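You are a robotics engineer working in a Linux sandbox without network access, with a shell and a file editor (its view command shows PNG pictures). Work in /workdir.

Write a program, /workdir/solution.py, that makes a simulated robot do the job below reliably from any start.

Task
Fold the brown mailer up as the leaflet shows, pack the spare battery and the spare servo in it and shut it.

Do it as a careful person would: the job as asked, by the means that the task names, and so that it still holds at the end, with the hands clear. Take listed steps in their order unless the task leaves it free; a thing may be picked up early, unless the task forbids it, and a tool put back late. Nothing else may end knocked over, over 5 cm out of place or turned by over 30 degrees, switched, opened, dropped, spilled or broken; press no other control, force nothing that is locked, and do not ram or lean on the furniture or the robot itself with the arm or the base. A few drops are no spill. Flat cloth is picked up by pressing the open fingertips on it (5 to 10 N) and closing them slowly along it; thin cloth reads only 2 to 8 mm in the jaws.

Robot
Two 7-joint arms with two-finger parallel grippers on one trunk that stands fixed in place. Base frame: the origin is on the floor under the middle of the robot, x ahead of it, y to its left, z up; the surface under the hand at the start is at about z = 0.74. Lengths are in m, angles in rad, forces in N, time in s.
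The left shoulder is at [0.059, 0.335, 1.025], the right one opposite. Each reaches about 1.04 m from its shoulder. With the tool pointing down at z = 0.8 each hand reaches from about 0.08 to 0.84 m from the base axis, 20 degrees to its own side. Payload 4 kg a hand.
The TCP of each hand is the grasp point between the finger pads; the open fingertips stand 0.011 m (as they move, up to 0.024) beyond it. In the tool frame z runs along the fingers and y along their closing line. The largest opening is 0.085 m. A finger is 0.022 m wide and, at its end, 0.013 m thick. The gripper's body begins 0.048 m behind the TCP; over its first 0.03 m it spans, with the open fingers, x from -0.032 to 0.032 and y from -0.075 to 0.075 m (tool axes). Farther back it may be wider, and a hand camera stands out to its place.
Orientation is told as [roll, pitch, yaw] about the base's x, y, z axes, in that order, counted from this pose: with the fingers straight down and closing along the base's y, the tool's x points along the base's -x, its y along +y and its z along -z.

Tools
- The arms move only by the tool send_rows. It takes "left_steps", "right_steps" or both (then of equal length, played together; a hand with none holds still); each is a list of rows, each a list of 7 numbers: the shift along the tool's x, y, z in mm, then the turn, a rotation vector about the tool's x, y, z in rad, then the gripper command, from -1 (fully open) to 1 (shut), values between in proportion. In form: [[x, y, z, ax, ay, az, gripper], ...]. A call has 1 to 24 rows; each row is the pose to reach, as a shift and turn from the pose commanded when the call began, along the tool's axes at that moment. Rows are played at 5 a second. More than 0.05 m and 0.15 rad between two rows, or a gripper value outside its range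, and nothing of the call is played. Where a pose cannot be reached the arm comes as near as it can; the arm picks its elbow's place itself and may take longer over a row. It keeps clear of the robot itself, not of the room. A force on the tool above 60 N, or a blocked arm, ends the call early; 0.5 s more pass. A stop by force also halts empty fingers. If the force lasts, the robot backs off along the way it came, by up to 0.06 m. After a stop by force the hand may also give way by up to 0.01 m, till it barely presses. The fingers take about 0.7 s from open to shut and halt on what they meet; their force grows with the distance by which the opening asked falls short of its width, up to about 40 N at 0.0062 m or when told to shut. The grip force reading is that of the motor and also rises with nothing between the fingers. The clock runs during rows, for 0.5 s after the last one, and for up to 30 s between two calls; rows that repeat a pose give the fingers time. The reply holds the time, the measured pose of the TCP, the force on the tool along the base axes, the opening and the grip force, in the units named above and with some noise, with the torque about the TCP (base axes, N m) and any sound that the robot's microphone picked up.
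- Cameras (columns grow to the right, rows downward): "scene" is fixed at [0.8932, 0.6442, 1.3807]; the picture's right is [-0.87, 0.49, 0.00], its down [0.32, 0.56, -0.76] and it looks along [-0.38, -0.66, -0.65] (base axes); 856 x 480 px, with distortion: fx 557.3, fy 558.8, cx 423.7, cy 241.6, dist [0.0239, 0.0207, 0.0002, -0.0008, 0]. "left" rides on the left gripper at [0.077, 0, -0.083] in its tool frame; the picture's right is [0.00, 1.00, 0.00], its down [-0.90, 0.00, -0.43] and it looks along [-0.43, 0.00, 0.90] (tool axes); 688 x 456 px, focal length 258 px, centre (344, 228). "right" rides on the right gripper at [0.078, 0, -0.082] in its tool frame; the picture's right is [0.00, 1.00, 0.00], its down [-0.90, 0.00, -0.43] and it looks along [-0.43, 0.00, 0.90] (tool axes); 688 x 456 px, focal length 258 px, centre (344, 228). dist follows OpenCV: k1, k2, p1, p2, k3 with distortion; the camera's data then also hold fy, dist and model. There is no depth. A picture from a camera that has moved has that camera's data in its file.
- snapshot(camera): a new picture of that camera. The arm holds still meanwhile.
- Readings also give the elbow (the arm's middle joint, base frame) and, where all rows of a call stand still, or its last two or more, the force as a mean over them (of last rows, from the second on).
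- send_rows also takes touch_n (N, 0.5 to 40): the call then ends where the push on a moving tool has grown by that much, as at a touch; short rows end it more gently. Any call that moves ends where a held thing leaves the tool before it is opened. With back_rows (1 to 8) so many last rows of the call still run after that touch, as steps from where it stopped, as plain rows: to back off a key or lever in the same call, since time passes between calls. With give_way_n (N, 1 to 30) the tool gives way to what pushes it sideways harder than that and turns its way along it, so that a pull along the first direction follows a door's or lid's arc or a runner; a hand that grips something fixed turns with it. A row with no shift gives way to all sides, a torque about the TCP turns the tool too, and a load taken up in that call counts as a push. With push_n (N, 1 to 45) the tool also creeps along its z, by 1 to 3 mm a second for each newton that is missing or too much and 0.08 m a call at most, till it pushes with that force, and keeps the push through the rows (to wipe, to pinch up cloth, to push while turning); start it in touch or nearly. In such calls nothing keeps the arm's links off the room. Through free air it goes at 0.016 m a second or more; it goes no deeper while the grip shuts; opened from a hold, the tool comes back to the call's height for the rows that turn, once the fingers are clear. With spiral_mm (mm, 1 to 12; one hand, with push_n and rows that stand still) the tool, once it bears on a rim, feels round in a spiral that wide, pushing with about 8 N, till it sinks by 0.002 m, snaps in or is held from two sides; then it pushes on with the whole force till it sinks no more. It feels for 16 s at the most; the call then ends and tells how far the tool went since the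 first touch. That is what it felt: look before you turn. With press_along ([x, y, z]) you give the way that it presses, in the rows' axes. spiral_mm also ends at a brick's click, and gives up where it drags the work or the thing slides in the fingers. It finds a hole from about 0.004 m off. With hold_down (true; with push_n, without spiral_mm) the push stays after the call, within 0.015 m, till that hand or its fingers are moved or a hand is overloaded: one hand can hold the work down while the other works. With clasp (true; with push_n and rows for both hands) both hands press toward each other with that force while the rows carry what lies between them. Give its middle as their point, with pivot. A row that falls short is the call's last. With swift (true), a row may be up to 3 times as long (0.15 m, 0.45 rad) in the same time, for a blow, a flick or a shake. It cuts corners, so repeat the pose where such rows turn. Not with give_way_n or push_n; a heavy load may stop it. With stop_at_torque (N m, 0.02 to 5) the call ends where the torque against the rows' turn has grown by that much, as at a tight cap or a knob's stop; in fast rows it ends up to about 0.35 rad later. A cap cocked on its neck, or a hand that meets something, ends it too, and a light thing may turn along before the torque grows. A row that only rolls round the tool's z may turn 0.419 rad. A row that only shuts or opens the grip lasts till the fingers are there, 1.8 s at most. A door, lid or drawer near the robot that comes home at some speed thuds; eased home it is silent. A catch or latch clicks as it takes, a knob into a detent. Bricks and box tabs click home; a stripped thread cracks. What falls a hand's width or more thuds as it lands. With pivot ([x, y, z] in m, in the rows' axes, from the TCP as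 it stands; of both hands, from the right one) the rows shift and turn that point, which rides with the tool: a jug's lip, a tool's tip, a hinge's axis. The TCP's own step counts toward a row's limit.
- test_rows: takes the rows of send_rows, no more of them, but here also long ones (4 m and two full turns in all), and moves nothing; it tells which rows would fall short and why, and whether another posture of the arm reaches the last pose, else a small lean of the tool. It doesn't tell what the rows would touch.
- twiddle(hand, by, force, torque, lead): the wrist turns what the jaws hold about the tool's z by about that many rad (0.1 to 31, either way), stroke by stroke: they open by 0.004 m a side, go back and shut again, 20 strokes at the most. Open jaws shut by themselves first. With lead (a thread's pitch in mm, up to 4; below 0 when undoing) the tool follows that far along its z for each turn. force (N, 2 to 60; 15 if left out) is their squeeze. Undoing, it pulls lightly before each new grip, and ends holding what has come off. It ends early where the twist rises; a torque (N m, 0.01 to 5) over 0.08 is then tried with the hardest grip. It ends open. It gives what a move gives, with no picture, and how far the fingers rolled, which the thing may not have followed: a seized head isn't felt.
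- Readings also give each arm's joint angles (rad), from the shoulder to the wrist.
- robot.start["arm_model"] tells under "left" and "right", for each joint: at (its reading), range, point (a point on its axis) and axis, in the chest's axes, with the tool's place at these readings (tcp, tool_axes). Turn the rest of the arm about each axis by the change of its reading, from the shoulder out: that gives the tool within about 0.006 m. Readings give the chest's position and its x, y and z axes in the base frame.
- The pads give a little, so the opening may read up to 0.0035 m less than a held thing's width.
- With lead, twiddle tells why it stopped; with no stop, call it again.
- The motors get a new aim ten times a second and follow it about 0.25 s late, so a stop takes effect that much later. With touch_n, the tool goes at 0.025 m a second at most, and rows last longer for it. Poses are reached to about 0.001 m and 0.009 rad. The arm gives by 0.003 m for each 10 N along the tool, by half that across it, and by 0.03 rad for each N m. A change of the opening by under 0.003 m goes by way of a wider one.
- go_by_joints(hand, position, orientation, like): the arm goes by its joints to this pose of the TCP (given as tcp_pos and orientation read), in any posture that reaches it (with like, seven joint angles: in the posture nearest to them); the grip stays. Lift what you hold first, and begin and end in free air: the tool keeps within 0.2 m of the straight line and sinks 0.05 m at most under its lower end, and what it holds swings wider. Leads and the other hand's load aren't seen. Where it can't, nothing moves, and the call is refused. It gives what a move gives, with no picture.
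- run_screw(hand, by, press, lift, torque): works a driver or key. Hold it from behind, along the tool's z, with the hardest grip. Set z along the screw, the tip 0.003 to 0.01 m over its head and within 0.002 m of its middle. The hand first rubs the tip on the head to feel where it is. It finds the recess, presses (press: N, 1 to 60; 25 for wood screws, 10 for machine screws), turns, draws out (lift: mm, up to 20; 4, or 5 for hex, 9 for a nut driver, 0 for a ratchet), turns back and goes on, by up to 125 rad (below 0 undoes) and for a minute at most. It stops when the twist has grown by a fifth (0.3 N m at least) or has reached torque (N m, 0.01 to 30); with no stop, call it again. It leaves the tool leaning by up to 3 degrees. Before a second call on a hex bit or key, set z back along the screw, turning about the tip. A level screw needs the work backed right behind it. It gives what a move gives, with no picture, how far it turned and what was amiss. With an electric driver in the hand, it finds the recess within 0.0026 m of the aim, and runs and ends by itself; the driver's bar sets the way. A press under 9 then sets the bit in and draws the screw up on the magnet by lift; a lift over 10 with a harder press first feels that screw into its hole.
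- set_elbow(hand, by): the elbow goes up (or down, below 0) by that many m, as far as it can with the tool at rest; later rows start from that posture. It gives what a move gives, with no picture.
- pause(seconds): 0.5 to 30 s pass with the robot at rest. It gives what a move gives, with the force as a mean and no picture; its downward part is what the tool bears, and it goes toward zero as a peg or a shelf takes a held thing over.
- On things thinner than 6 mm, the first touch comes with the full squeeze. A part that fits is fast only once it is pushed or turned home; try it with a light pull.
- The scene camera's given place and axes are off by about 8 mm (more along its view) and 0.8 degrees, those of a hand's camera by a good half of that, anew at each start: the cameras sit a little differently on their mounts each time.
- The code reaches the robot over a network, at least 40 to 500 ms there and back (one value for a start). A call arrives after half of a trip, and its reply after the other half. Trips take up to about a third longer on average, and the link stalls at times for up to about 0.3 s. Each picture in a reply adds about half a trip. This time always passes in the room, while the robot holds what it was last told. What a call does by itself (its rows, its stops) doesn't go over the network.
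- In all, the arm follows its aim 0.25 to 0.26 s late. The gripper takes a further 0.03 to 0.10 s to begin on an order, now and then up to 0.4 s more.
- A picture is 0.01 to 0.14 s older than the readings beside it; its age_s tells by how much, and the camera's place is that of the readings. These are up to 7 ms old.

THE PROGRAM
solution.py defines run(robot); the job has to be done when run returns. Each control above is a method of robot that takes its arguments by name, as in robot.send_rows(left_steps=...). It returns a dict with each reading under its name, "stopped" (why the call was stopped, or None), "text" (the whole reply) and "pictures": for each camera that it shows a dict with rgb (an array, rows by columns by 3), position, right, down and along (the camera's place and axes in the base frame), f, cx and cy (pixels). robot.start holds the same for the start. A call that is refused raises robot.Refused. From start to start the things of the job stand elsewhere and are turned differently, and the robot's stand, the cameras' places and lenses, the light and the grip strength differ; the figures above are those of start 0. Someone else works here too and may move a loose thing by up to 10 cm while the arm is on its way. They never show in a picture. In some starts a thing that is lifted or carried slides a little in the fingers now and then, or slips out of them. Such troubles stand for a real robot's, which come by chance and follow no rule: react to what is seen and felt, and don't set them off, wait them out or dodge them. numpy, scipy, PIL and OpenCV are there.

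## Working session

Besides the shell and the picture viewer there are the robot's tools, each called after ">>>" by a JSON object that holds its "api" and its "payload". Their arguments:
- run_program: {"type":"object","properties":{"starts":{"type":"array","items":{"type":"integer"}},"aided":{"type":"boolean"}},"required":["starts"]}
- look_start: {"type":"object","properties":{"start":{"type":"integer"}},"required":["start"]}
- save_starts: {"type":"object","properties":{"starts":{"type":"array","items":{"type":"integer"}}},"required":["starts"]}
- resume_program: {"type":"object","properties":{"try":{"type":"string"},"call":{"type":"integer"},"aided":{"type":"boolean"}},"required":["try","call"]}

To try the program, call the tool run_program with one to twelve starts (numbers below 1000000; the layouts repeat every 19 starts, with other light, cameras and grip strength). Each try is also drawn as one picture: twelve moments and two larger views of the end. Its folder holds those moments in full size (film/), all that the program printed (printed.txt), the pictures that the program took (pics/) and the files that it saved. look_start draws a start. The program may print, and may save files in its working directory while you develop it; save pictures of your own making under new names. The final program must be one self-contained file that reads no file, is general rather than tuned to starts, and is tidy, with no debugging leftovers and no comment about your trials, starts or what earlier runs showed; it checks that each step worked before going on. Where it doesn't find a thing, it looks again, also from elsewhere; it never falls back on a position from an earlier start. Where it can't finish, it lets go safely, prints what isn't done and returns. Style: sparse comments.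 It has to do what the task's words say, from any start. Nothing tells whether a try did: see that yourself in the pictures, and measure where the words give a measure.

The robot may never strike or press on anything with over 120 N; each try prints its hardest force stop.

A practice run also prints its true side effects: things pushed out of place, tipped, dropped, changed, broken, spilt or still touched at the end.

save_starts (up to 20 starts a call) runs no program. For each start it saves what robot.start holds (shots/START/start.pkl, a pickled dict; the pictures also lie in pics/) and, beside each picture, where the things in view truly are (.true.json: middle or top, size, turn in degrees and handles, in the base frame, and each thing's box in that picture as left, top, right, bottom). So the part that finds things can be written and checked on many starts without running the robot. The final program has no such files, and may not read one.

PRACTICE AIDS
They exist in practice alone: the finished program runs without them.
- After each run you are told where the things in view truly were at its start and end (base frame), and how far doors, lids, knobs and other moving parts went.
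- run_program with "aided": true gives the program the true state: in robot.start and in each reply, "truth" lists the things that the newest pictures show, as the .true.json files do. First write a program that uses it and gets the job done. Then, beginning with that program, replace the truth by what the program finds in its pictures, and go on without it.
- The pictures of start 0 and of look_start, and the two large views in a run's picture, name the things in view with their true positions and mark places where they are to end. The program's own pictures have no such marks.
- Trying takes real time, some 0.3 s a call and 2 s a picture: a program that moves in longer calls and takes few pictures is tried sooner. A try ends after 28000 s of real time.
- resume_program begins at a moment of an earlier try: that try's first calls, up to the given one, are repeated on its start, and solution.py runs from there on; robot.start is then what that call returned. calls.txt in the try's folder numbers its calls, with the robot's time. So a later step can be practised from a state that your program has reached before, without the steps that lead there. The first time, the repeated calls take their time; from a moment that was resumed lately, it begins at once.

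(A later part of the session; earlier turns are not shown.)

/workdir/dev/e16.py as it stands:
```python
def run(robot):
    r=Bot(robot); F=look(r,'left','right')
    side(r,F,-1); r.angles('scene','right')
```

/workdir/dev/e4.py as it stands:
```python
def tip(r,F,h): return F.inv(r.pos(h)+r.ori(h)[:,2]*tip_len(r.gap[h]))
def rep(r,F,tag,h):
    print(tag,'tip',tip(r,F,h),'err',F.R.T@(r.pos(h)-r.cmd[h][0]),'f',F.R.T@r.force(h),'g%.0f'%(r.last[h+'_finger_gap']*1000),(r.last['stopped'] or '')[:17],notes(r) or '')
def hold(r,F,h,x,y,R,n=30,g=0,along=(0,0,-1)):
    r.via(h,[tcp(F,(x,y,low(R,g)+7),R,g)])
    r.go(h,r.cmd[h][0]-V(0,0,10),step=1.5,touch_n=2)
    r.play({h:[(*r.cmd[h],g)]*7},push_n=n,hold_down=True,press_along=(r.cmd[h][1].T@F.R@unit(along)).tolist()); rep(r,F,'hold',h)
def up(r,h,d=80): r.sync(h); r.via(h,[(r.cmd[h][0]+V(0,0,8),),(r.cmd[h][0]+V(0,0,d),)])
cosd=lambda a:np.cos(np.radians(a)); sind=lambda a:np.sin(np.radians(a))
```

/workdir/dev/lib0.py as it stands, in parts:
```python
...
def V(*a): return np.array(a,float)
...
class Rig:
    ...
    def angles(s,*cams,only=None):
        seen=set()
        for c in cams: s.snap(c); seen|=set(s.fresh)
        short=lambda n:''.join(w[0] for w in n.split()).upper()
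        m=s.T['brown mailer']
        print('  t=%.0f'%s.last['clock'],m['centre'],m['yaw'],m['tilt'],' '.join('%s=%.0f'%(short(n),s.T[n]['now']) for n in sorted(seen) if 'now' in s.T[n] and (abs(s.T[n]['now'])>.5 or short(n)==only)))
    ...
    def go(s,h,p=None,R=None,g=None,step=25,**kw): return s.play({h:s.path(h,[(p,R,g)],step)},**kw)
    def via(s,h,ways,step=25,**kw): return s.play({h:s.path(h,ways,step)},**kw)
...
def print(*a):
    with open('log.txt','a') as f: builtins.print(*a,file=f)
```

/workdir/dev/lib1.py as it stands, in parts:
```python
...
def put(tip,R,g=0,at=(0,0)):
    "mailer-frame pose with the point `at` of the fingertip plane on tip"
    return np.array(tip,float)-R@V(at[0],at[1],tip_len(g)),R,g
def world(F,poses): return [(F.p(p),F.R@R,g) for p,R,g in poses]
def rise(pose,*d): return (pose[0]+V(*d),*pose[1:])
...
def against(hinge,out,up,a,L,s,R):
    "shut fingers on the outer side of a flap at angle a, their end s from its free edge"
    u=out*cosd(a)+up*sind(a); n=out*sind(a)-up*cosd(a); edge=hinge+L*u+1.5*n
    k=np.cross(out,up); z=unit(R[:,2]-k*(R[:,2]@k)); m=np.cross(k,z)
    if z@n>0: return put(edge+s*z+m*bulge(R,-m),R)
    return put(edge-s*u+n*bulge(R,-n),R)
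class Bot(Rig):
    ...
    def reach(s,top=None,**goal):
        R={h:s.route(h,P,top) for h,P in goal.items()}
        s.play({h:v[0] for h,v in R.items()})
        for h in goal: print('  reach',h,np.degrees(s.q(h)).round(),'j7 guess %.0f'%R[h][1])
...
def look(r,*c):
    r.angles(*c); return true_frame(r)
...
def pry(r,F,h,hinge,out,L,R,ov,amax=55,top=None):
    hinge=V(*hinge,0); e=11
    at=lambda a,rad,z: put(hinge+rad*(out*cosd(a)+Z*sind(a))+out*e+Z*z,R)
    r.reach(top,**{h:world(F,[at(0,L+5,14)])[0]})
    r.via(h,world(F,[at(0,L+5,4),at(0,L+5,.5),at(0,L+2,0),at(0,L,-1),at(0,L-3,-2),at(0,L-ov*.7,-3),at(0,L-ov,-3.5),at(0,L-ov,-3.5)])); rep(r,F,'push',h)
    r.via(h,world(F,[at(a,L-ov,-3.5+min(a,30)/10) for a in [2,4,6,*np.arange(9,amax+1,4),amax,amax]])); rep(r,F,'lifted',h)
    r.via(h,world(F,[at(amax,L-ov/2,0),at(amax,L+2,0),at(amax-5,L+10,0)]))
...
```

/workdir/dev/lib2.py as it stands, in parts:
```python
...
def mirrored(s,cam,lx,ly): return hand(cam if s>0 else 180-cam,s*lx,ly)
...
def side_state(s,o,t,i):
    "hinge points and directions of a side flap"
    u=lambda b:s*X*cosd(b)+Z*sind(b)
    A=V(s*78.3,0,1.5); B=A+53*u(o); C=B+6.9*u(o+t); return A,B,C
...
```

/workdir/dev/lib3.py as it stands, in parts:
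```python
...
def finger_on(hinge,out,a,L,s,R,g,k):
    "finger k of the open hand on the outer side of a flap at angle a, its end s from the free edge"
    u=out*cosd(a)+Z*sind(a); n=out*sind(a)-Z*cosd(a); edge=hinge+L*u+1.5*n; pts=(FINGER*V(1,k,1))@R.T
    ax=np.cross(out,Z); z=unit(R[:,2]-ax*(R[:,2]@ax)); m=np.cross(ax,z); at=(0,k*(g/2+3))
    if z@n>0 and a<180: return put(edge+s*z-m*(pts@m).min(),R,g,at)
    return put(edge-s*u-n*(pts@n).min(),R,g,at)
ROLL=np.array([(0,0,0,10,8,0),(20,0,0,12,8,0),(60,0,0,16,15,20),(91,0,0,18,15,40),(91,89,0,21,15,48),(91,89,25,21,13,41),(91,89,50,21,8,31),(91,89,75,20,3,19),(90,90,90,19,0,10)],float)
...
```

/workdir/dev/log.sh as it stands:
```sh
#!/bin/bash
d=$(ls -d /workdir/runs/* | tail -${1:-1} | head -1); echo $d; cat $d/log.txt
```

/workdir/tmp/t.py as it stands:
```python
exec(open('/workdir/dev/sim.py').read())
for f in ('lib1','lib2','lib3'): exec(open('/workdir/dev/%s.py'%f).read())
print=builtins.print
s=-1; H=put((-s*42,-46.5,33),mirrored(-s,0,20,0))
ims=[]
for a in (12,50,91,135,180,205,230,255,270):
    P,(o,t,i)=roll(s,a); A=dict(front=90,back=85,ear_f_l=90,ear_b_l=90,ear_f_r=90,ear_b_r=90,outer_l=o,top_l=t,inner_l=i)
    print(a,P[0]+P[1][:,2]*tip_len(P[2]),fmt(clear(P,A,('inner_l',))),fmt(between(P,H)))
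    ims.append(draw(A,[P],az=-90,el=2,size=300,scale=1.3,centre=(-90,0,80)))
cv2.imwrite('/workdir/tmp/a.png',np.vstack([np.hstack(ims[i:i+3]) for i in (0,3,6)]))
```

>>> {"api": "resume_program", "payload": {"try": "030_start18", "call": 124, "aided": true}}

```text
start 18: the program crashed; ended at 239 s after 10 calls; force stops 0; side effects: mailer front is still touched; picture: runs/031_start18/film.png
truly, at the start (base frame, m): brown mailer middle [0.322, -0.01, 0.741], turned -124.0 degrees; spare battery middle [0.336, -0.24, 0.748], turned -69.0 degrees; brown mailer inside top [0.325, -0.012, 0.743], turned -124.0 degrees; spare servo middle [0.341, -0.321, 0.749], turned -61.0 degrees; brown mailer left outer wall middle [0.38, 0.077, 0.741], turned to -0.0 degrees (shut 90.0, open 0.0); brown mailer left back ear middle [0.434, 0.029, 0.741], turned to 0.0 degrees (shut 90.0, open 0.0); brown mailer back wall middle [0.383, -0.051, 0.741], turned to -0.0 degrees (shut 90.0, open 0.0); brown mailer left wall top middle [0.397, 0.102, 0.741], turned to -0.0 degrees (shut 90.0, open 0.0); brown mailer left front ear middle [0.315, 0.108, 0.741], turned to -0.0 degrees (shut 90.0, open 0.0); brown mailer left inner wall middle [0.413, 0.126, 0.741], turned to -0.0 degrees (shut 90.0, open 0.0); brown mailer front wall middle [0.262, 0.03, 0.741], turned to 0.0 degrees (shut 90.0, open 0.0); brown mailer left lid wing middle [0.49, -0.019, 0.741], turned to 0.0 degrees (shut 90.0, open 0.0); brown mailer lid middle [0.442, -0.091, 0.741], turned to -0.0 degrees (shut 90.0, open 0.0); brown mailer right back ear middle [0.329, -0.129, 0.741], turned to 0.0 degrees (shut 90.0, open 0.0); brown mailer right outer wall middle [0.264, -0.097,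 0.741], turned to -0.0 degrees (shut 90.0, open 0.0); brown mailer right front ear middle [0.21, -0.049, 0.741], turned to -0.0 degrees (shut 90.0, open 0.0)
truly, at the end (base frame, m): brown mailer middle [0.456, 0.016, 0.742], turned -90.0 degrees; spare battery middle [0.336, -0.24, 0.748], turned -69.0 degrees; brown mailer inside top [0.46, 0.016, 0.743], turned -90.0 degrees; spare servo middle [0.341, -0.321, 0.749], turned -61.0 degrees; brown mailer right front ear middle [0.43, -0.061, 0.767], turned to 85.9 degrees (shut 90.0, open 0.0); brown mailer front wall middle [0.41, 0.016, 0.768], turned to 89.7 degrees (shut 90.0, open 0.0); brown mailer right outer wall middle [0.457, -0.089, 0.742], turned to 1.0 degrees (shut 90.0, open 0.0); brown mailer right back ear middle [0.5, -0.061, 0.773], turned to 82.2 degrees (shut 90.0, open 0.0); brown mailer left inner wall middle [0.455, 0.179, 0.747], turned to 3.5 degrees (shut 90.0, open 0.0); brown mailer right wall top middle [0.457, -0.119, 0.742], turned to 0.0 degrees (shut 90.0, open 0.0); brown mailer back wall middle [0.517, 0.016, 0.764], turned to 58.2 degrees (shut 90.0, open 0.0); brown mailer left front ear middle [0.429, 0.093, 0.767], turned to 84.6 degrees (shut 90.0, open 0.0); brown mailer left wall top middle [0.456, 0.151, 0.742], turned to 6.9 degrees (shut 90.0, open 0.0); brown mailer right inner wall middle [0.457, -0.148, 0.743], turned to 0.0 degrees (shut 90.0, open 0.0); brown mailer left outer wall middle [0.456, 0.121, 0.742], turned to 0.1 degrees (shut 90.0, open 0.0); brown mailer left back ear middle [0.499, 0.093, 0.773], turned to 83.7 degrees (shut 90.0, open 0.0)
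truly, parts that move: brown mailer left outer wall turns from 90 (shut) to 0 (open) degrees: -0 at the start, -0 to 11.6 on the way, 0.1 at the end; brown mailer left back ear turns from 90 (shut) to 0 (open) degrees: 0 at the start, 0 to 158.5 on the way, 83.7 at the end; brown mailer back wall turns from 90 (shut) to 0 (open) degrees: -0 at the start, -0 to 75.4 on the way, 58.2 at the end; brown mailer left wall top turns from 90 (shut) to 0 (open) degrees: -0 at the start, -0 to 25.6 on the way, 6.9 at the end; brown mailer left front ear turns from 90 (shut) to 0 (open) degrees: -0 at the start, -10.3 to 160.2 on the way, 84.6 at the end; brown mailer left inner wall turns from 90 (shut) to 0 (open) degrees: -0 at the start, -0 to 18.2 on the way, 3.5 at the end; brown mailer front wall turns from 90 (shut) to 0 (open) degrees: 0 at the start, 0 to 91.7 on the way, 89.7 at the end; brown mailer left lid wing turns from 90 (shut) to 0 (open) degrees: 0 at the start, 0 to 0.1 on the way, 0.1 at the end
Traceback (most recent call last):
  File "solution.py", line 310, in run
    side(r,F,-1); r.angles('scene','right')
    ~~~~^^^^^^^^
  File "solution.py", line 300, in side
    a0=sum(r.T[h+n]['now']*w for n,w in ((' outer wall',1),(' wall top',.52),(' inner wall',.46))); print('a0',a0); assert a0>6
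                                                                                                                           ^^^^
AssertionError
```

```bash
cd /workdir; dev/log.sh | grep -v reach
```

```text
/workdir/runs/031_start18
  t=225 [0.456, 0.019, 0.742] -90.0 0 BW=58 FW=90 LBE=84 LFE=85 LOW=1 RBE=82 RFE=86 ROW=1
  t=230 [0.456, 0.019, 0.742] -90.0 0 BW=58 FW=90 LBE=84 LFE=85 LOW=1 RBE=82 RFE=86 ROW=1
push tip [-199.1  -24.5    0. ] err [-8.4  1.6  3.5] f [-16.9   0.7   9. ] g0  
lifted tip [-173.6  -24.9   54.8] err [0.5 1.1 0.3] f [-3.2  0.   0.5] g0  
  t=239 [0.456, 0.016, 0.742] -90.0 0 BW=58 FW=90 LBE=84 LFE=85 LIW=4 LWT=7 RBE=82 RFE=86 ROW=1
a0 5.298000000000001
```

```bash
cd /workdir; python3 - <<'E'
s=open('dev/lib3.py').read()
i=s.index('ROLL=')
s=s[:i]+'''ROLL=np.array([(0,0,0,10,8,0),(0,12,8,10,8,0),(20,16,11,14,8,0),(60,16,11,16,15,20),(91,16,11,18,15,40),(91,70,19,21,15,48),(91,85,29,21,13,41),(91,89,50,21,8,31),(91,89,75,20,3,19),(90,90,90,19,0,10)],float)
def roll(s,tot,y=0):
    o,t,i,e,lean,g=[np.interp(tot,ROLL[:,:3].sum(1),c) for c in ROLL.T]
    R=mirrored(s,270,lean,-10); C=side_state(s,o,t,i)[2]+Y*y
    return finger_on(C,s*X,o+t+i,50.8,e,R,g,-np.sign(R[0,1])*s),(o,t,i)
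def side(r,F,s):
    h='right' if s>0 else 'left'
    R=mirrored(s,180,0,0)
    r.reach(900,**{h:world(F,[put((s*205,-26,80),R)])[0]}); F=look(r,h)
    pry(r,F,h,(s*133,-26),s*X,55.3,R,8,61)
    r.go(h,r.cmd[h][0]+F.R@V(s*25,0,10)); F=look(r,h)
    a0=sum(r.T[h+n]['now']*w for n,w in ((' outer wall',2),(' wall top',1),(' inner wall',1))); print('a0',a0); assert a0>12
    P=lambda a:roll(s,a)[0]
    r.reach(**{h:world(F,[rise(P(a0),s*15,0,30)])[0]}); F=look(r,h)
    r.via(h,world(F,[rise(P(a0),s*15,0,0),rise(P(a0),s*5,0,0)]))
    for lo,hi in ((a0,70),(70,118),(118,150),(150,180),(180,205),(205,230),(230,255),(255,270)):
        r.via(h,world(F,[P(a) for a in [*np.arange(lo,hi,8),hi]])); rep(r,F,'roll %d'%hi,h); r.angles(h)
    r.via(h,world(F,[(*P(270)[:2],0)]*3)); rep(r,F,'shut',h); r.angles(h)
    r.via(h,world(F,[(*P(270)[:2],30)]*2+[(*rise(P(270),0,0,70)[:2],30)])); r.angles(h)
'''
open('dev/lib3.py','w').write(s)
E
cat dev/lib0.py dev/e4.py dev/lib1.py dev/lib2.py dev/lib3.py dev/e16.py > solution.py
```

```text
(no output)
```

>>> {"api": "resume_program", "payload": {"try": "030_start18", "call": 124, "aided": true}}

```text
start 18: the program ran to its end; ended at 263 s after 35 calls; force stops 0; side effects: mailer front is still touched; picture: runs/032_start18/film.png
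truly, at the start (base frame, m): brown mailer middle [0.322, -0.01, 0.741], turned -124.0 degrees; spare battery middle [0.336, -0.24, 0.748], turned -69.0 degrees; brown mailer inside top [0.325, -0.012, 0.743], turned -124.0 degrees; spare servo middle [0.341, -0.321, 0.749], turned -61.0 degrees; brown mailer left outer wall middle [0.38, 0.077, 0.741], turned to -0.0 degrees (shut 90.0, open 0.0); brown mailer left back ear middle [0.434, 0.029, 0.741], turned to 0.0 degrees (shut 90.0, open 0.0); brown mailer back wall middle [0.383, -0.051, 0.741], turned to -0.0 degrees (shut 90.0, open 0.0); brown mailer left wall top middle [0.397, 0.102, 0.741], turned to -0.0 degrees (shut 90.0, open 0.0); brown mailer left front ear middle [0.315, 0.108, 0.741], turned to -0.0 degrees (shut 90.0, open 0.0); brown mailer left inner wall middle [0.413, 0.126, 0.741], turned to -0.0 degrees (shut 90.0, open 0.0); brown mailer front wall middle [0.262, 0.03, 0.741], turned to 0.0 degrees (shut 90.0, open 0.0); brown mailer left lid wing middle [0.49, -0.019, 0.741], turned to 0.0 degrees (shut 90.0, open 0.0); brown mailer lid middle [0.442, -0.091, 0.741], turned to -0.0 degrees (shut 90.0, open 0.0); brown mailer right back ear middle [0.329, -0.129, 0.741], turned to 0.0 degrees (shut 90.0, open 0.0); brown mailer right outer wall middle [0.264, -0.097, 0.741], turned to -0.0 degrees (shut 90.0, open 0.0); brown mailer right front ear middle [0.21, -0.049, 0.741], turned to -0.0 degrees (shut 90.0, open 0.0)
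truly, at the end (base frame, m): brown mailer middle [0.457, 0.017, 0.742], turned -90.0 degrees; spare battery middle [0.336, -0.24, 0.748], turned -69.0 degrees; brown mailer inside top [0.461, 0.017, 0.743], turned -90.0 degrees; spare servo middle [0.341, -0.321, 0.749], turned -61.0 degrees; brown mailer right front ear middle [0.43, -0.059, 0.767], turned to 85.9 degrees (shut 90.0, open 0.0); brown mailer front wall middle [0.41, 0.017, 0.768], turned to 89.6 degrees (shut 90.0, open 0.0); brown mailer left inner wall middle [0.456, 0.11, 0.805], turned to 74.2 degrees (shut 90.0, open 0.0); brown mailer left wall top middle [0.456, 0.13, 0.786], turned to 18.2 degrees (shut 90.0, open 0.0); brown mailer right outer wall middle [0.457, -0.088, 0.742], turned to 1.0 degrees (shut 90.0, open 0.0); brown mailer left front ear middle [0.43, 0.093, 0.767], turned to 85.5 degrees (shut 90.0, open 0.0); brown mailer right back ear middle [0.499, -0.06, 0.773], turned to 82.2 degrees (shut 90.0, open 0.0); brown mailer left back ear middle [0.498, 0.094, 0.773], turned to 83.7 degrees (shut 90.0, open 0.0); brown mailer left outer wall middle [0.456, 0.112, 0.762], turned to 51.5 degrees (shut 90.0, open 0.0); brown mailer left lid wing middle [0.552, 0.103, 0.826], turned to 0.1 degrees (shut 90.0, open 0.0); brown mailer right wall top middle [0.457, -0.118, 0.742], turned to 0.0 degrees (shut 90.0, open 0.0); brown mailer back wall middle [0.517, 0.017, 0.765], turned to 59.5 degrees (shut 90.0, open 0.0)
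truly, parts that move: brown mailer left outer wall turns from 90 (shut) to 0 (open) degrees: -0 at the start, -0 to 90.5 on the way, 51.5 at the end; brown mailer left back ear turns from 90 (shut) to 0 (open) degrees: 0 at the start, 0 to 89.9 on the way, 83.7 at the end; brown mailer back wall turns from 90 (shut) to 0 (open) degrees: -0 at the start, -0 to 59.5 on the way, 59.5 at the end; brown mailer left wall top turns from 90 (shut) to 0 (open) degrees: -0 at the start, -0 to 38.9 on the way, 18.2 at the end; brown mailer left front ear turns from 90 (shut) to 0 (open) degrees: -0 at the start, -0 to 90 on the way, 85.5 at the end; brown mailer left inner wall turns from 90 (shut) to 0 (open) degrees: -0 at the start, -0 to 134.9 on the way, 74.2 at the end; brown mailer front wall turns from 90 (shut) to 0 (open) degrees: 0 at the start, 0 to 89.9 on the way, 89.6 at the end; brown mailer left lid wing turns from 90 (shut) to 0 (open) degrees: 0 at the start, 0 to 0.1 on the way, 0.1 at the end
```

```bash
cd /workdir; dev/log.sh | grep -v reach
```

```text
/workdir/runs/032_start18
  t=225 [0.456, 0.019, 0.742] -90.0 0 BW=58 FW=90 LBE=84 LFE=85 LOW=1 RBE=82 RFE=86 ROW=1
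  t=230 [0.456, 0.019, 0.742] -90.0 0 BW=58 FW=90 LBE=84 LFE=85 LOW=1 RBE=82 RFE=86 ROW=1
push tip [-199.3  -24.5    0. ] err [-7.6  1.5  3.5] f [-15.1   2.6   7.6] g0  
lifted tip [-166.3  -25.1   42.4] err [0.7 0.9 1.5] f [-2.3 -0.2  0.3] g0  
  t=240 [0.456, 0.016, 0.742] -90.0 0 BW=58 FW=90 LBE=84 LFE=85 LIW=23 RBE=82 RFE=86 ROW=1
a0 23.4
  t=243 [0.456, 0.017, 0.742] -90.0 0 BW=58 FW=90 LBE=84 LFE=85 LIW=23 RBE=82 RFE=86 ROW=1
roll 70 tip [-154.3    1.7   74.2] err [0.5 1.5 2.2] f [-1.5  0.  -0.2] g12  
  t=247 [0.456, 0.017, 0.742] -90.0 0 BW=58 FW=90 LBE=84 LFE=85 LIW=48 LOW=26 LWT=11 RBE=82 RFE=86 ROW=1
roll 118 tip [-85.5   1.2  88.2] err [1.6 0.7 1.5] f [-1.3  0.3  1. ] g40  
  t=249 [0.456, 0.017, 0.742] -90.0 0 BW=58 FW=90 LBE=84 LFE=88 LIW=46 LOW=79 LWT=10 RBE=82 RFE=86 ROW=1
roll 150 tip [-70.4   1.8  73.4] err [1.3 1.2 1.2] f [0.5 0.7 2.4] g44  
  t=250 [0.456, 0.017, 0.742] -90.0 0 BW=58 FW=90 LBE=87 LFE=89 LIW=58 LOW=86 LWT=13 RBE=82 RFE=86 ROW=1
roll 180 tip [-66.5   2.1  55.6] err [0.6 1.5 1.7] f [-0.8  0.3  0.7] g48  
  t=252 [0.457, 0.017, 0.742] -90.0 0 BW=58 FW=90 LBE=88 LFE=89 LIW=82 LOW=88 LWT=13 RBE=82 RFE=86 ROW=1
roll 205 tip [-63.3   2.1  43.5] err [0.9 1.6 1.9] f [-0.4  0.8  2.8] g42  
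  t=254 [0.457, 0.017, 0.742] -90.0 0 BW=58 FW=90 LBE=90 LFE=90 LIW=102 LOW=90 LWT=12 RBE=82 RFE=86 ROW=1
roll 230 tip [-64.2   1.4  33.8] err [1.5 1.2 1.3] f [0.  0.8 1.6] g32  
  t=255 [0.457, 0.017, 0.742] -90.0 0 BW=59 FW=90 LBE=90 LFE=90 LIW=124 LOW=90 LWT=10 RBE=82 RFE=86 ROW=1
roll 255 tip [-69.2   1.4  30.2] err [1.1 1.5 4.8] f [-3.2 -0.4  8. ] g22  
  t=257 [0.457, 0.017, 0.741] -90.0 0 BW=59 FW=90 LBE=90 LFE=90 LIW=135 LOW=90 LWT=17 RBE=82 RFE=86 ROW=1
roll 270 tip [-70.8   1.7  28.2] err [4.1 1.7 5.5] f [-0.6 -0.7  7.6] g18  
  t=258 [0.457, 0.017, 0.741] -90.0 0 BW=59 FW=90 LBE=90 LFE=90 LIW=132 LOW=90 LWT=27 RBE=82 RFE=86 ROW=1
shut tip [-72.4   1.6  27.8] err [2.5 1.6 4.8] f [-0.2  0.3  5.7] g15  
  t=260 [0.457, 0.017, 0.741] -90.0 0 BW=59 FW=90 LBE=90 LFE=90 LIW=128 LOW=90 LWT=39 RBE=82 RFE=86 ROW=1
  t=262 [0.457, 0.017, 0.742] -90.0 0 BW=60 FW=90 LBE=84 LFE=86 LIW=74 LOW=52 LWT=18 RBE=82 RFE=86 ROW=1
  t=262 [0.457, 0.017, 0.742] -90.0 0 BW=60 FW=90 LBE=84 LFE=86 LIW=74 LOW=52 LWT=18 RBE=82 RFE=86 ROW=1
```

```bash
cd /workdir; python3 - <<'E'
s=open('dev/lib3.py').read()
i=s.index('ROLL='); j=s.index('def roll')
s=s[:i]+'''ROLL=np.array([(0,0,0,10,8,0),(0,6,14,10,8,0),(20,10,20,16,8,0),(60,10,22,26,20,15),(91,10,22,41,20,26),(93,30,22,43,20,26),(93,65,22,41,20,28),(91,85,29,37,16,28),(91,92,47,30,10,26),(91,92,72,20,3,18),(90,90,90,12,0,9)],float)
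'''+s[j:]
s=s.replace('((a0,70),(70,118),(118,150),','((a0,92),(92,123),(123,150),').replace("np.arange(lo,hi,8)","np.arange(lo,hi,6)")
open('dev/lib3.py','w').write(s)
E
sed -i 's/(12,50,91,135,180,205,230,255,270)/(20,50,92,123,150,180,205,230,255)/' tmp/t.py; python3 tmp/t.py
cat dev/lib0.py dev/e4.py dev/lib1.py dev/lib2.py dev/lib3.py dev/e16.py > solution.py
```

```text
20 [-198.     0.     6.5] 23 knuckle/inner_l 167 link/pad
50 [-178.6    0.    43.4] 18 knuckle/inner_l 149 link/body
92 [-125.     0.3   75.4] 13 knuckle/inner_l 118 link/body
123 [-89.9   0.5  66.7] 7 pad/top_l 82 link/body
150 [-81.4   0.5  61.8] 4 pad/top_l 73 link/body
180 [-75.3   0.5  55.6] 6 pad/top_l 65 link/body
205 [-72.2   0.4  49.1] 6 pad/outer_l 54 link/body
230 [-68.9   0.2  38.8] 2 pad/outer_l 42 link/body
255 [-69.8   0.1  25. ] -1 pad/outer_l 36 link/body
```

>>> {"api": "resume_program", "payload": {"try": "030_start18", "call": 124, "aided": true}}

```text
start 18: the program ran to its end; ended at 276 s after 35 calls; force stops 0; side effects: mailer front is still touched; mailer left inner is still touched; picture: runs/033_start18/film.png
truly, at the start (base frame, m): brown mailer middle [0.322, -0.01, 0.741], turned -124.0 degrees; spare battery middle [0.336, -0.24, 0.748], turned -69.0 degrees; brown mailer inside top [0.325, -0.012, 0.743], turned -124.0 degrees; spare servo middle [0.341, -0.321, 0.749], turned -61.0 degrees; brown mailer left outer wall middle [0.38, 0.077, 0.741], turned to -0.0 degrees (shut 90.0, open 0.0); brown mailer left back ear middle [0.434, 0.029, 0.741], turned to 0.0 degrees (shut 90.0, open 0.0); brown mailer back wall middle [0.383, -0.051, 0.741], turned to -0.0 degrees (shut 90.0, open 0.0); brown mailer left wall top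 middle [0.397, 0.102, 0.741], turned to -0.0 degrees (shut 90.0, open 0.0); brown mailer left front ear middle [0.315, 0.108, 0.741], turned to -0.0 degrees (shut 90.0, open 0.0); brown mailer left inner wall middle [0.413, 0.126, 0.741], turned to -0.0 degrees (shut 90.0, open 0.0); brown mailer front wall middle [0.262, 0.03, 0.741], turned to 0.0 degrees (shut 90.0, open 0.0); brown mailer left lid wing middle [0.49, -0.019, 0.741], turned to 0.0 degrees (shut 90.0, open 0.0); brown mailer lid middle [0.442, -0.091, 0.741], turned to -0.0 degrees (shut 90.0, open 0.0); brown mailer right back ear middle [0.329, -0.129, 0.741], turned to 0.0 degrees (shut 90.0, open 0.0); brown mailer right outer wall middle [0.264, -0.097, 0.741], turned to -0.0 degrees (shut 90.0, open 0.0); brown mailer right front ear middle [0.21, -0.049, 0.741], turned to -0.0 degrees (shut 90.0, open 0.0)
truly, at the end (base frame, m): brown mailer middle [0.457, 0.018, 0.741], turned -90.0 degrees; spare battery middle [0.336, -0.24, 0.748], turned -69.0 degrees; brown mailer inside top [0.461, 0.018, 0.743], turned -90.0 degrees; spare servo middle [0.341, -0.321, 0.749], turned -61.0 degrees; brown mailer left inner wall middle [0.456, 0.087, 0.794], turned to 69.7 degrees (shut 90.0, open 0.0); brown mailer right front ear middle [0.431, -0.059, 0.767], turned to 85.9 degrees (shut 90.0, open 0.0); brown mailer left wall top middle [0.456, 0.114, 0.794], turned to 48.3 degrees (shut 90.0, open 0.0); brown mailer front wall middle [0.41, 0.017, 0.768], turned to 89.5 degrees (shut 90.0, open 0.0); brown mailer left outer wall middle [0.456, 0.106, 0.766], turned to 68.5 degrees (shut 90.0, open 0.0); brown mailer left front ear middle [0.429, 0.093, 0.767], turned to 87.3 degrees (shut 90.0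, open 0.0); brown mailer left back ear middle [0.497, 0.094, 0.773], turned to 87.6 degrees (shut 90.0, open 0.0); brown mailer right outer wall middle [0.458, -0.087, 0.742], turned to 0.9 degrees (shut 90.0, open 0.0); brown mailer right back ear middle [0.499, -0.06, 0.773], turned to 82.1 degrees (shut 90.0, open 0.0); brown mailer left lid wing middle [0.55, 0.104, 0.828], turned to 0.1 degrees (shut 90.0, open 0.0); brown mailer back wall middle [0.516, 0.018, 0.765], turned to 61.1 degrees (shut 90.0, open 0.0); brown mailer right wall top middle [0.458, -0.117, 0.742], turned to 0.0 degrees (shut 90.0, open 0.0)
truly, parts that move: brown mailer left outer wall turns from 90 (shut) to 0 (open) degrees: -0 at the start, -0 to 88.3 on the way, 68.5 at the end; brown mailer left back ear turns from 90 (shut) to 0 (open) degrees: 0 at the start, 0 to 89.2 on the way, 87.6 at the end; brown mailer back wall turns from 90 (shut) to 0 (open) degrees: -0 at the start, -0 to 61.1 on the way, 61.1 at the end; brown mailer left wall top turns from 90 (shut) to 0 (open) degrees: -0 at the start, -0 to 90.1 on the way, 48.3 at the end; brown mailer left front ear turns from 90 (shut) to 0 (open) degrees: -0 at the start, -0 to 89.2 on the way, 87.3 at the end; brown mailer left inner wall turns from 90 (shut) to 0 (open) degrees: -0 at the start, -0 to 84.2 on the way, 69.7 at the end; brown mailer front wall turns from 90 (shut) to 0 (open) degrees: 0 at the start, 0 to 89.9 on the way, 89.5 at the end; brown mailer left lid wing turns from 90 (shut) to 0 (open) degrees: 0 at the start, 0 to 0.1 on the way, 0.1 at the end
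```

```bash
cd /workdir; dev/log.sh | grep -v reach
```

```text
/workdir/runs/033_start18
  t=225 [0.456, 0.019, 0.742] -90.0 0 BW=58 FW=90 LBE=84 LFE=85 LOW=1 RBE=82 RFE=86 ROW=1
  t=230 [0.456, 0.019, 0.742] -90.0 0 BW=58 FW=90 LBE=84 LFE=85 LOW=1 RBE=82 RFE=86 ROW=1
push tip [-199.4  -24.8    0. ] err [-7.8  1.2  3.5] f [-14.2   0.7   8.3] g0  
lifted tip [-166.5  -25.5   42.4] err [0.4 0.5 1.5] f [-2.6  0.6  0.5] g0  
  t=240 [0.457, 0.016, 0.742] -90.0 0 BW=58 FW=90 LBE=84 LFE=85 LIW=23 RBE=82 RFE=86 ROW=1
a0 22.9
  t=243 [0.457, 0.016, 0.742] -90.0 0 BW=58 FW=90 LBE=84 LFE=85 LIW=23 RBE=82 RFE=86 ROW=1
roll 92 tip [-123.2    1.6   76.8] err [1.8 1.3 1.4] f [-0.5 -0.4  1.1] g14  
  t=248 [0.457, 0.016, 0.742] -90.0 0 BW=58 FW=90 LBE=84 LFE=85 LIW=60 LOW=40 LWT=14 RBE=82 RFE=86 ROW=1
roll 123 tip [-89.    2.1  68. ] err [0.8 1.6 1.2] f [-1.5  0.6  1.2] g25  
  t=250 [0.457, 0.016, 0.742] -90.0 0 BW=58 FW=90 LBE=84 LFE=87 LIW=82 LOW=61 LWT=12 RBE=82 RFE=86 ROW=1
roll 150 tip [-81.9   1.8  66.3] err [-0.4  1.3  4.6] f [-4.  -0.1 11. ] g26  
  t=252 [0.457, 0.016, 0.741] -90.0 0 BW=58 FW=90 LBE=84 LFE=87 LIW=84 LOW=66 LWT=13 RBE=82 RFE=86 ROW=1
roll 180 tip [-78.3   2.   63.3] err [-2.6  1.5  7.8] f [-6.9 -3.2 15.3] g29  
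  t=254 [0.457, 0.016, 0.741] -90.0 0 BW=58 FW=90 LBE=85 LFE=87 LIW=61 LOW=62 LWT=56 RBE=82 RFE=86 ROW=1
roll 205 tip [-71.    3.9  52.7] err [1.2 3.4 3.6] f [-1.1  2.8  4.9] g32  
  t=257 [0.457, 0.016, 0.742] -90.0 0 BW=61 FW=90 LBE=87 LFE=89 LIW=30 LOW=84 LWT=78 RBE=82 RFE=86 ROW=1
roll 230 tip [-64.8   2.   42.8] err [3.9 1.8 4. ] f [ 2.2 -0.5  4.5] g28  
  t=259 [0.457, 0.016, 0.741] -90.0 0 BW=61 FW=90 LBE=86 LFE=89 LIW=55 LOW=85 LWT=76 RBE=82 RFE=86 ROW=1
roll 255 tip [-63.6   2.7  33.6] err [6.  2.4 8.5] f [ 4.5 -0.9 13.2] g29  
  t=261 [0.457, 0.016, 0.741] -90.0 0 BW=61 FW=90 LBE=88 LFE=89 LIW=60 LOW=87 LWT=84 RBE=82 RFE=86 ROW=1
roll 270 tip [-64.8   3.7  26.2] err [ 9.5  3.4 10.4] f [ 7.1  2.5 12.8] g33  
  t=262 [0.457, 0.016, 0.741] -90.0 0 BW=61 FW=90 LBE=89 LFE=89 LIW=62 LOW=88 LWT=90 RBE=82 RFE=86 ROW=1
shut tip [-66.2   3.3  23.9] err [8.1 3.1 7.9] f [ 5.9  1.7 11.1] g34  
  t=268 [0.457, 0.017, 0.741] -90.0 0 BW=61 FW=90 LBE=89 LFE=89 LIW=65 LOW=88 LWT=90 RBE=82 RFE=86 ROW=1
  t=276 [0.457, 0.018, 0.741] -90.0 0 BW=61 FW=90 LBE=89 LFE=87 LIW=70 LOW=69 LWT=48 RBE=82 RFE=86 ROW=1
  t=276 [0.457, 0.018, 0.741] -90.0 0 BW=61 FW=90 LBE=88 LFE=87 LIW=70 LOW=69 LWT=48 RBE=82 RFE=86 ROW=1
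```

```bash
cd /workdir; ls runs/033_start18/pics | tail -12; tail -75 runs/033_start18/replies.txt | grep -v "chest\|joint\|elbow" | cut -c1-250
```

```text
186_left.json
186_left.png
188_left.json
188_left.png
190_left.json
190_left.png
193_left.json
193_left.png
194_scene.json
194_scene.png
195_right.json
195_right.png
right_grasp_force: 15.6
--- ['left'] {}
clock: 262.4
left_tcp_pos: [0.4555, 0.0809, 0.79]
left_orientation: [-0.005, -0.187, -0.001]
left_ft_force: [2.5, -7.1, 12.8]
left_ft_torque: [0.13, 0.13, 0.05]
left_finger_gap: 0.0328
left_grasp_force: 3.2
right_tcp_pos: [0.4105, -0.0301, 0.7777]
right_orientation: [-0.007, -0.361, 1.576]
right_ft_force: [-0.2, -3.2, 19.5]
right_still pressing with: 25
right_ft_torque: [0.13, 0.05, 0.05]
right_finger_gap: 0.0029
right_grasp_force: 16.0
--- ['left'] {}
clock: 268.4
left_tcp_pos: [0.4552, 0.0823, 0.7875]
left_orientation: [-0.005, -0.183, 0.0]
left_ft_force: [1.7, -5.9, 11.1]
left_mean force: [2.69, -7.04, 10.96]
left_ft_torque: [0.06, 0.08, 0.05]
left_finger_gap: 0.034
left_grasp_force: 1.8
right_tcp_pos: [0.4105, -0.0294, 0.7775]
right_orientation: [-0.009, -0.363, 1.578]
right_ft_force: [-0.5, 0.4, 19.4]
right_mean force: [-0.4, -1.33, 19.38]
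right_still pressing with: 25
right_ft_torque: [0.06, 0.01, 0.13]
right_finger_gap: 0.003
right_grasp_force: 16.2
--- ['left'] {}
clock: 276.1
left_tcp_pos: [0.4539, 0.0843, 0.8174]
left_orientation: [-0.014, -0.182, 0.009]
left_ft_force: [0.2, -2.5, 9.8]
left_ft_torque: [-0.11, 0.07, 0.08]
left_finger_gap: 0.034
left_grasp_force: 1.2
right_tcp_pos: [0.4105, -0.029, 0.7772]
right_orientation: [-0.009, -0.363, 1.578]
right_ft_force: [-0.4, -0.2, 17.4]
right_still pressing with: 25
right_ft_torque: [0.28, -0.01, 0.09]
right_finger_gap: 0.003
right_grasp_force: 16.2
stopped in row 5 (left hand): the held thing left the tool; the commanded pose is now the measured one
```

```bash
cd /workdir; for r in 032 033; do grep -E "clock|left_finger|left_grasp|^[a-z ]*(stopp|sound|heard|hand)|^[A-Z]" runs/${r}_start18/replies.txt | tail -36 | tr '\n' ' ' | sed 's/clock/\nclock/g'; echo; done; python3 -c "
import cv2,numpy as np
a=[cv2.imread('runs/033_start18/pics/%s.png'%n) for n in ('186_left','190_left','195_right','193_left')]
cv2.imwrite('tmp/a.png',np.vstack([np.hstack(a[:2]),np.hstack(a[2:])]))"
```

```text
clock: 243.3 left_finger_gap: 0.0 left_grasp_force: 16.9 
clock: 244.6 left_finger_gap: 0.0 left_grasp_force: 17.7 
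clock: 246.6 left_finger_gap: 0.0117 left_grasp_force: 0.1 
clock: 248.6 left_finger_gap: 0.0399 left_grasp_force: 0.1 
clock: 250.4 left_finger_gap: 0.044 left_grasp_force: 0.7 
clock: 252.0 left_finger_gap: 0.0483 left_grasp_force: 0.6 
clock: 253.7 left_finger_gap: 0.042 left_grasp_force: 0.2 
clock: 255.4 left_finger_gap: 0.0321 left_grasp_force: 0.4 
clock: 257.2 left_finger_gap: 0.0216 left_grasp_force: 6.2 
clock: 258.4 left_finger_gap: 0.0183 left_grasp_force: 14.4 
clock: 259.7 left_finger_gap: 0.015 left_grasp_force: 19.5 
clock: 262.2 left_finger_gap: 0.0302 left_grasp_force: 0.1 
left_finger_gap: 0.0 left_grasp_force: 17.3 
clock: 244.6 left_finger_gap: 0.0 left_grasp_force: 16.5 
clock: 247.7 left_finger_gap: 0.0142 left_grasp_force: 0.1 
clock: 250.4 left_finger_gap: 0.0251 left_grasp_force: 0.1 
clock: 252.2 left_finger_gap: 0.026 left_grasp_force: 1.4 
clock: 254.1 left_finger_gap: 0.0287 left_grasp_force: 1.8 
clock: 256.6 left_finger_gap: 0.0323 left_grasp_force: 0.2 
clock: 259.0 left_finger_gap: 0.0282 left_grasp_force: 0.4 
clock: 260.9 left_finger_gap: 0.0294 left_grasp_force: 5.3 
clock: 262.4 left_finger_gap: 0.0328 left_grasp_force: 3.2 
clock: 268.4 left_finger_gap: 0.034 left_grasp_force: 1.8 
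clock: 276.1 left_finger_gap: 0.034 left_grasp_force: 1.2 stopped in row 5 (left hand): the held thing left the tool; the commanded pose is now the measured one 
```

View /workdir/tmp/a.png

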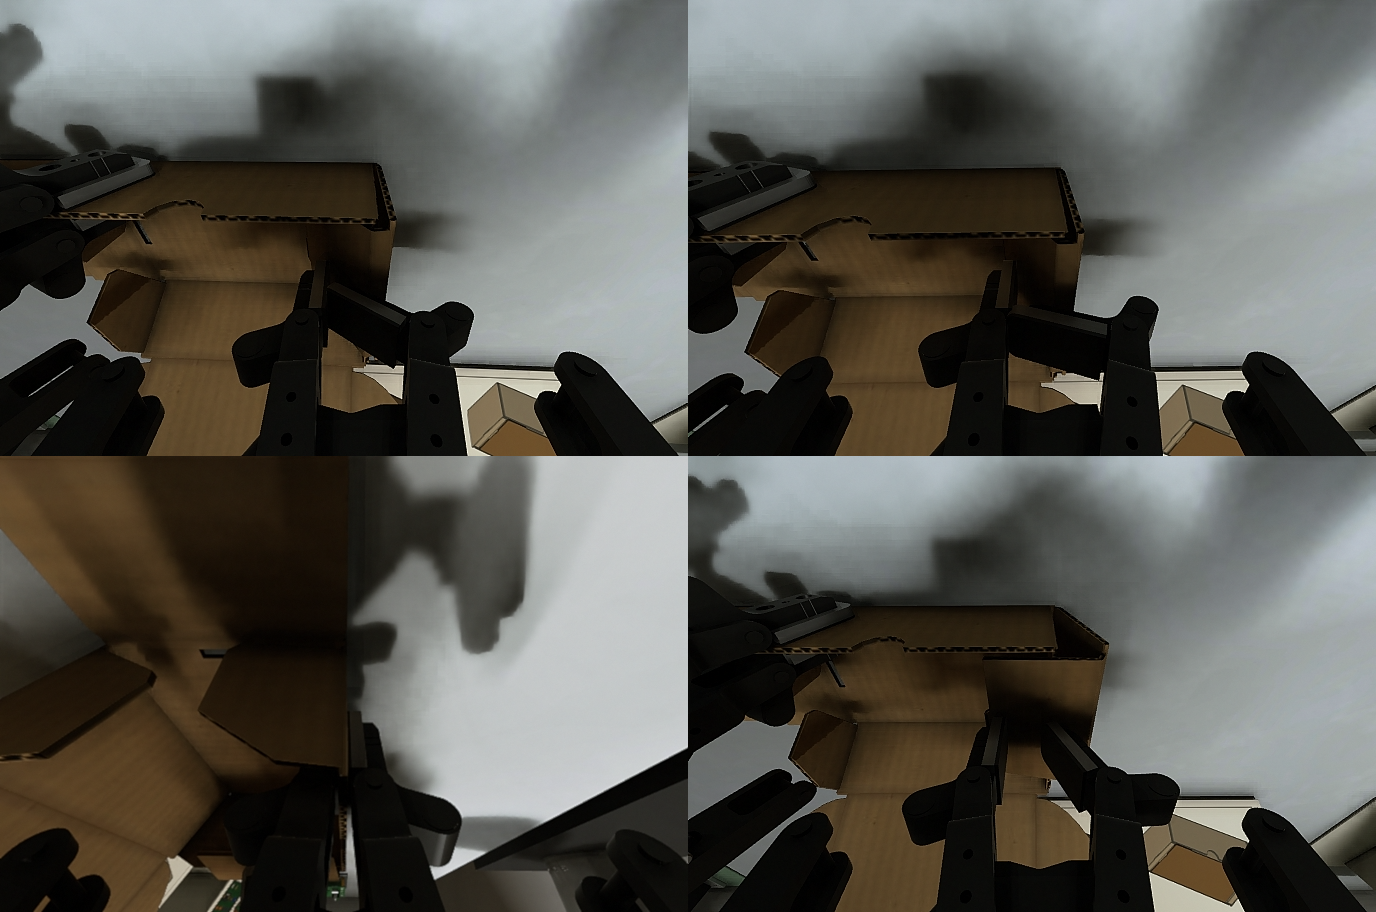

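```bash
cd /workdir
python3 - <<'E'
s=open('dev/lib3.py').read()
i=s.index('ROLL=')
s=s[:i]+'''def keyed(K,step):
    "rows between keyframes, the first three numbers being crease angles"
    K=np.array(K,float); out=[K[0]]
    for a,b in zip(K,K[1:]):
        n=int(max(1,np.ceil(np.abs(b-a)[:3].sum()/step))); out+=[a+(b-a)*k/n for k in range(1,n+1)]
    return out
def shut_on(s,o,t,i,e,lean): return against(side_state(s,o,t,i)[2],s*X,Z,o+t+i,50.8,e,mirrored(s,270,lean,-10))
def open_on(s,o,t,i,e,lean,g):
    R=mirrored(s,270,lean,-10)
    return finger_on(side_state(s,o,t,i)[2],s*X,o+t+i,50.8,e,R,4*round(g/4),-np.sign(R[0,1])*s)
def side_angles(r,h): return [r.T[h+n]['now'] for n in (' outer wall',' wall top',' inner wall')]
def side_pry(r,F,s):
    h='right' if s>0 else 'left'
    R=mirrored(s,180,0,0)
    r.reach(900,**{h:world(F,[put((s*205,-26,80),R)])[0]}); F=look(r,h)
    pry(r,F,h,(s*133,-26),s*X,55.3,R,8,61)
    r.go(h,r.cmd[h][0]+F.R@V(s*25,0,10))
def side_up(r,s):
    h='right' if s>0 else 'left'; F=look(r,h); o,t,i=side_angles(r,h); assert o*2+t+i>12
    P=[shut_on(s,*k) for k in keyed([(o,t,i,12,10),(o+20,t+6,i+6,13,15),(60,t+6,i+6,13,20),(93,t+10,i+10,12,20),(93,t+20,i+15,12,20)],8)]
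    r.reach(**{h:world(F,[rise(P[0],s*15,0,30)])[0]})
    r.via(h,world(F,[rise(P[0],s*15,0,0),rise(P[0],s*5,0,0)]+P)); rep(r,F,'up',h); r.angles(h)
    r.via(h,world(F,[rise(P[-1],s*d,0,-d/8) for d in (15,30,45,60,75,95)])); r.angles(h)
def side_iron(r,s):
    h='right' if s>0 else 'left'; F=look(r,h); o,t,i=side_angles(r,h)
    P=[shut_on(s,*k) for k in keyed([(o,t,i,43,35),(93,t+8,i+10,42,25),(93,t+30,i+15,42,15)],8)]
    Q=[put((s*x,0,z),mirrored(s,270,a,-10)) for x,z,a in ((74,64,10),(70,62,5),(67,59,0),(65,56,0),(64,53,0),(64,53,0))]
    r.reach(**{h:world(F,[rise(P[0],s*20,0,0)])[0]})
    r.via(h,world(F,P)); rep(r,F,'iron',h); r.angles(h)
    r.via(h,world(F,Q[:3])); rep(r,F,'iron',h); r.angles(h)
    r.via(h,world(F,Q[3:])); rep(r,F,'iron',h); r.angles(h)
    r.via(h,world(F,[rise(Q[-1],s*x,0,z) for x,z in ((0,8),(8,20),(20,35),(40,50),(60,60))])); r.angles(h)
def side_roll(r,s):
    h='right' if s>0 else 'left'; F=look(r,h); o,t,i=side_angles(r,h)
    K=[(o,t,i,25,15,48),(92,t+12,i+12,23,15,48),(92,82,35,22,13,42),(91,89,50,21,8,32),(91,90,72,19,3,20),(90,90,90,15,0,8)]
    P=[open_on(s,*K[0])]
    r.reach(**{h:world(F,[rise(P[0],s*10,0,10)])[0]})
    for k in range(5):
        P=[open_on(s,*k) for k in keyed(K[k:k+2],7)]
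        r.via(h,world(F,P)); rep(r,F,'roll',h); r.angles(h)
    r.via(h,world(F,[(*P[-1][:2],0)]*2)); rep(r,F,'shut',h); r.angles(h)
    r.via(h,world(F,[(*P[-1][:2],30)]*2+[(*rise(P[-1],0,0,70)[:2],30)])); r.angles(h)
'''
open('dev/lib3.py','w').write(s)
E
cat > dev/e16.py <<'E'
def run(robot):
    r=Bot(robot)
    side_up(r,-1); side_iron(r,-1); side_roll(r,-1); r.angles('scene','right')
E
cat dev/lib0.py dev/e4.py dev/lib1.py dev/lib2.py dev/lib3.py dev/e16.py > solution.py; sed -n 125,138p runs/033_start18/calls.txt
```

```text
125 225.3 s snapshot
126 225.4 s snapshot
127 230.1 s send_rows
128 230.1 s snapshot
129 231.3 s send_rows
130 233.5 s send_rows
131 237.9 s send_rows
132 239.0 s send_rows
133 240.0 s send_rows
134 240.1 s snapshot
135 243.3 s send_rows
136 243.3 s snapshot
137 244.6 s send_rows
138 247.7 s send_rows
```

>>> {"api": "resume_program", "payload": {"try": "033_start18", "call": 133, "aided": true}}

```text
start 18: the program ran to its end; ended at 295 s after 37 calls; force stops 0; side effects: mailer front is still touched; mailer left inner is still touched; picture: runs/034_start18/film.png
truly, at the start (base frame, m): brown mailer middle [0.322, -0.01, 0.741], turned -124.0 degrees; spare battery middle [0.336, -0.24, 0.748], turned -69.0 degrees; brown mailer inside top [0.325, -0.012, 0.743], turned -124.0 degrees; spare servo middle [0.341, -0.321, 0.749], turned -61.0 degrees; brown mailer left outer wall middle [0.38, 0.077, 0.741], turned to -0.0 degrees (shut 90.0, open 0.0); brown mailer left back ear middle [0.434, 0.029, 0.741], turned to 0.0 degrees (shut 90.0, open 0.0); brown mailer back wall middle [0.383, -0.051, 0.741], turned to -0.0 degrees (shut 90.0, open 0.0); brown mailer left wall top middle [0.397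, 0.102, 0.741], turned to -0.0 degrees (shut 90.0, open 0.0); brown mailer left front ear middle [0.315, 0.108, 0.741], turned to -0.0 degrees (shut 90.0, open 0.0); brown mailer left inner wall middle [0.413, 0.126, 0.741], turned to -0.0 degrees (shut 90.0, open 0.0); brown mailer front wall middle [0.262, 0.03, 0.741], turned to 0.0 degrees (shut 90.0, open 0.0); brown mailer left lid wing middle [0.49, -0.019, 0.741], turned to 0.0 degrees (shut 90.0, open 0.0); brown mailer lid middle [0.442, -0.091, 0.741], turned to -0.0 degrees (shut 90.0, open 0.0); brown mailer right back ear middle [0.329, -0.129, 0.741], turned to 0.0 degrees (shut 90.0, open 0.0); brown mailer right outer wall middle [0.264, -0.097, 0.741], turned to -0.0 degrees (shut 90.0, open 0.0); brown mailer right front ear middle [0.21, -0.049, 0.741], turned to -0.0 degrees (shut 90.0, open 0.0)
truly, at the end (base frame, m): brown mailer middle [0.458, 0.014, 0.742], turned -90.0 degrees; spare battery middle [0.336, -0.24, 0.748], turned -69.0 degrees; brown mailer inside top [0.462, 0.014, 0.743], turned -90.0 degrees; spare servo middle [0.341, -0.321, 0.749], turned -61.0 degrees; brown mailer left inner wall middle [0.458, 0.101, 0.824], turned to -34.5 degrees (shut 90.0, open 0.0); brown mailer right front ear middle [0.43, -0.062, 0.767], turned to 85.9 degrees (shut 90.0, open 0.0); brown mailer front wall middle [0.411, 0.015, 0.768], turned to 89.6 degrees (shut 90.0, open 0.0); brown mailer left wall top middle [0.458, 0.104, 0.796], turned to 51.9 degrees (shut 90.0, open 0.0); brown mailer right outer wall middle [0.457, -0.091, 0.742], turned to 0.9 degrees (shut 90.0, open 0.0); brown mailer left outer wall middle [0.458, 0.099, 0.767], turned to 75.1 degrees (shut 90.0, open 0.0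); brown mailer left front ear middle [0.432, 0.09, 0.767], turned to 88.0 degrees (shut 90.0, open 0.0); brown mailer left back ear middle [0.5, 0.091, 0.773], turned to 83.7 degrees (shut 90.0, open 0.0); brown mailer right back ear middle [0.499, -0.064, 0.773], turned to 82.1 degrees (shut 90.0, open 0.0); brown mailer left lid wing middle [0.553, 0.099, 0.827], turned to 0.1 degrees (shut 90.0, open 0.0); brown mailer right wall top middle [0.457, -0.121, 0.742], turned to 0.0 degrees (shut 90.0, open 0.0); brown mailer back wall middle [0.517, 0.014, 0.765], turned to 60.4 degrees (shut 90.0, open 0.0)
truly, parts that move: brown mailer left outer wall turns from 90 (shut) to 0 (open) degrees: -0 at the start, -0 to 92.2 on the way, 75.1 at the end; brown mailer left back ear turns from 90 (shut) to 0 (open) degrees: 0 at the start, 0 to 93.5 on the way, 83.7 at the end; brown mailer back wall turns from 90 (shut) to 0 (open) degrees: -0 at the start, -0 to 60.4 on the way, 60.4 at the end; brown mailer left wall top turns from 90 (shut) to 0 (open) degrees: -0 at the start, -0 to 90.4 on the way, 51.9 at the end; brown mailer left front ear turns from 90 (shut) to 0 (open) degrees: -0 at the start, -0 to 148.7 on the way, 88 at the end; brown mailer left inner wall turns from 90 (shut) to 0 (open) degrees: -0 at the start, -89.1 to 53.9 on the way, -34.5 at the end; brown mailer front wall turns from 90 (shut) to 0 (open) degrees: 0 at the start, 0 to 89.9 on the way, 89.6 at the end; brown mailer left lid wing turns from 90 (shut) to 0 (open) degrees: 0 at the start, 0 to 0.1 on the way, 0.1 at the end
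```

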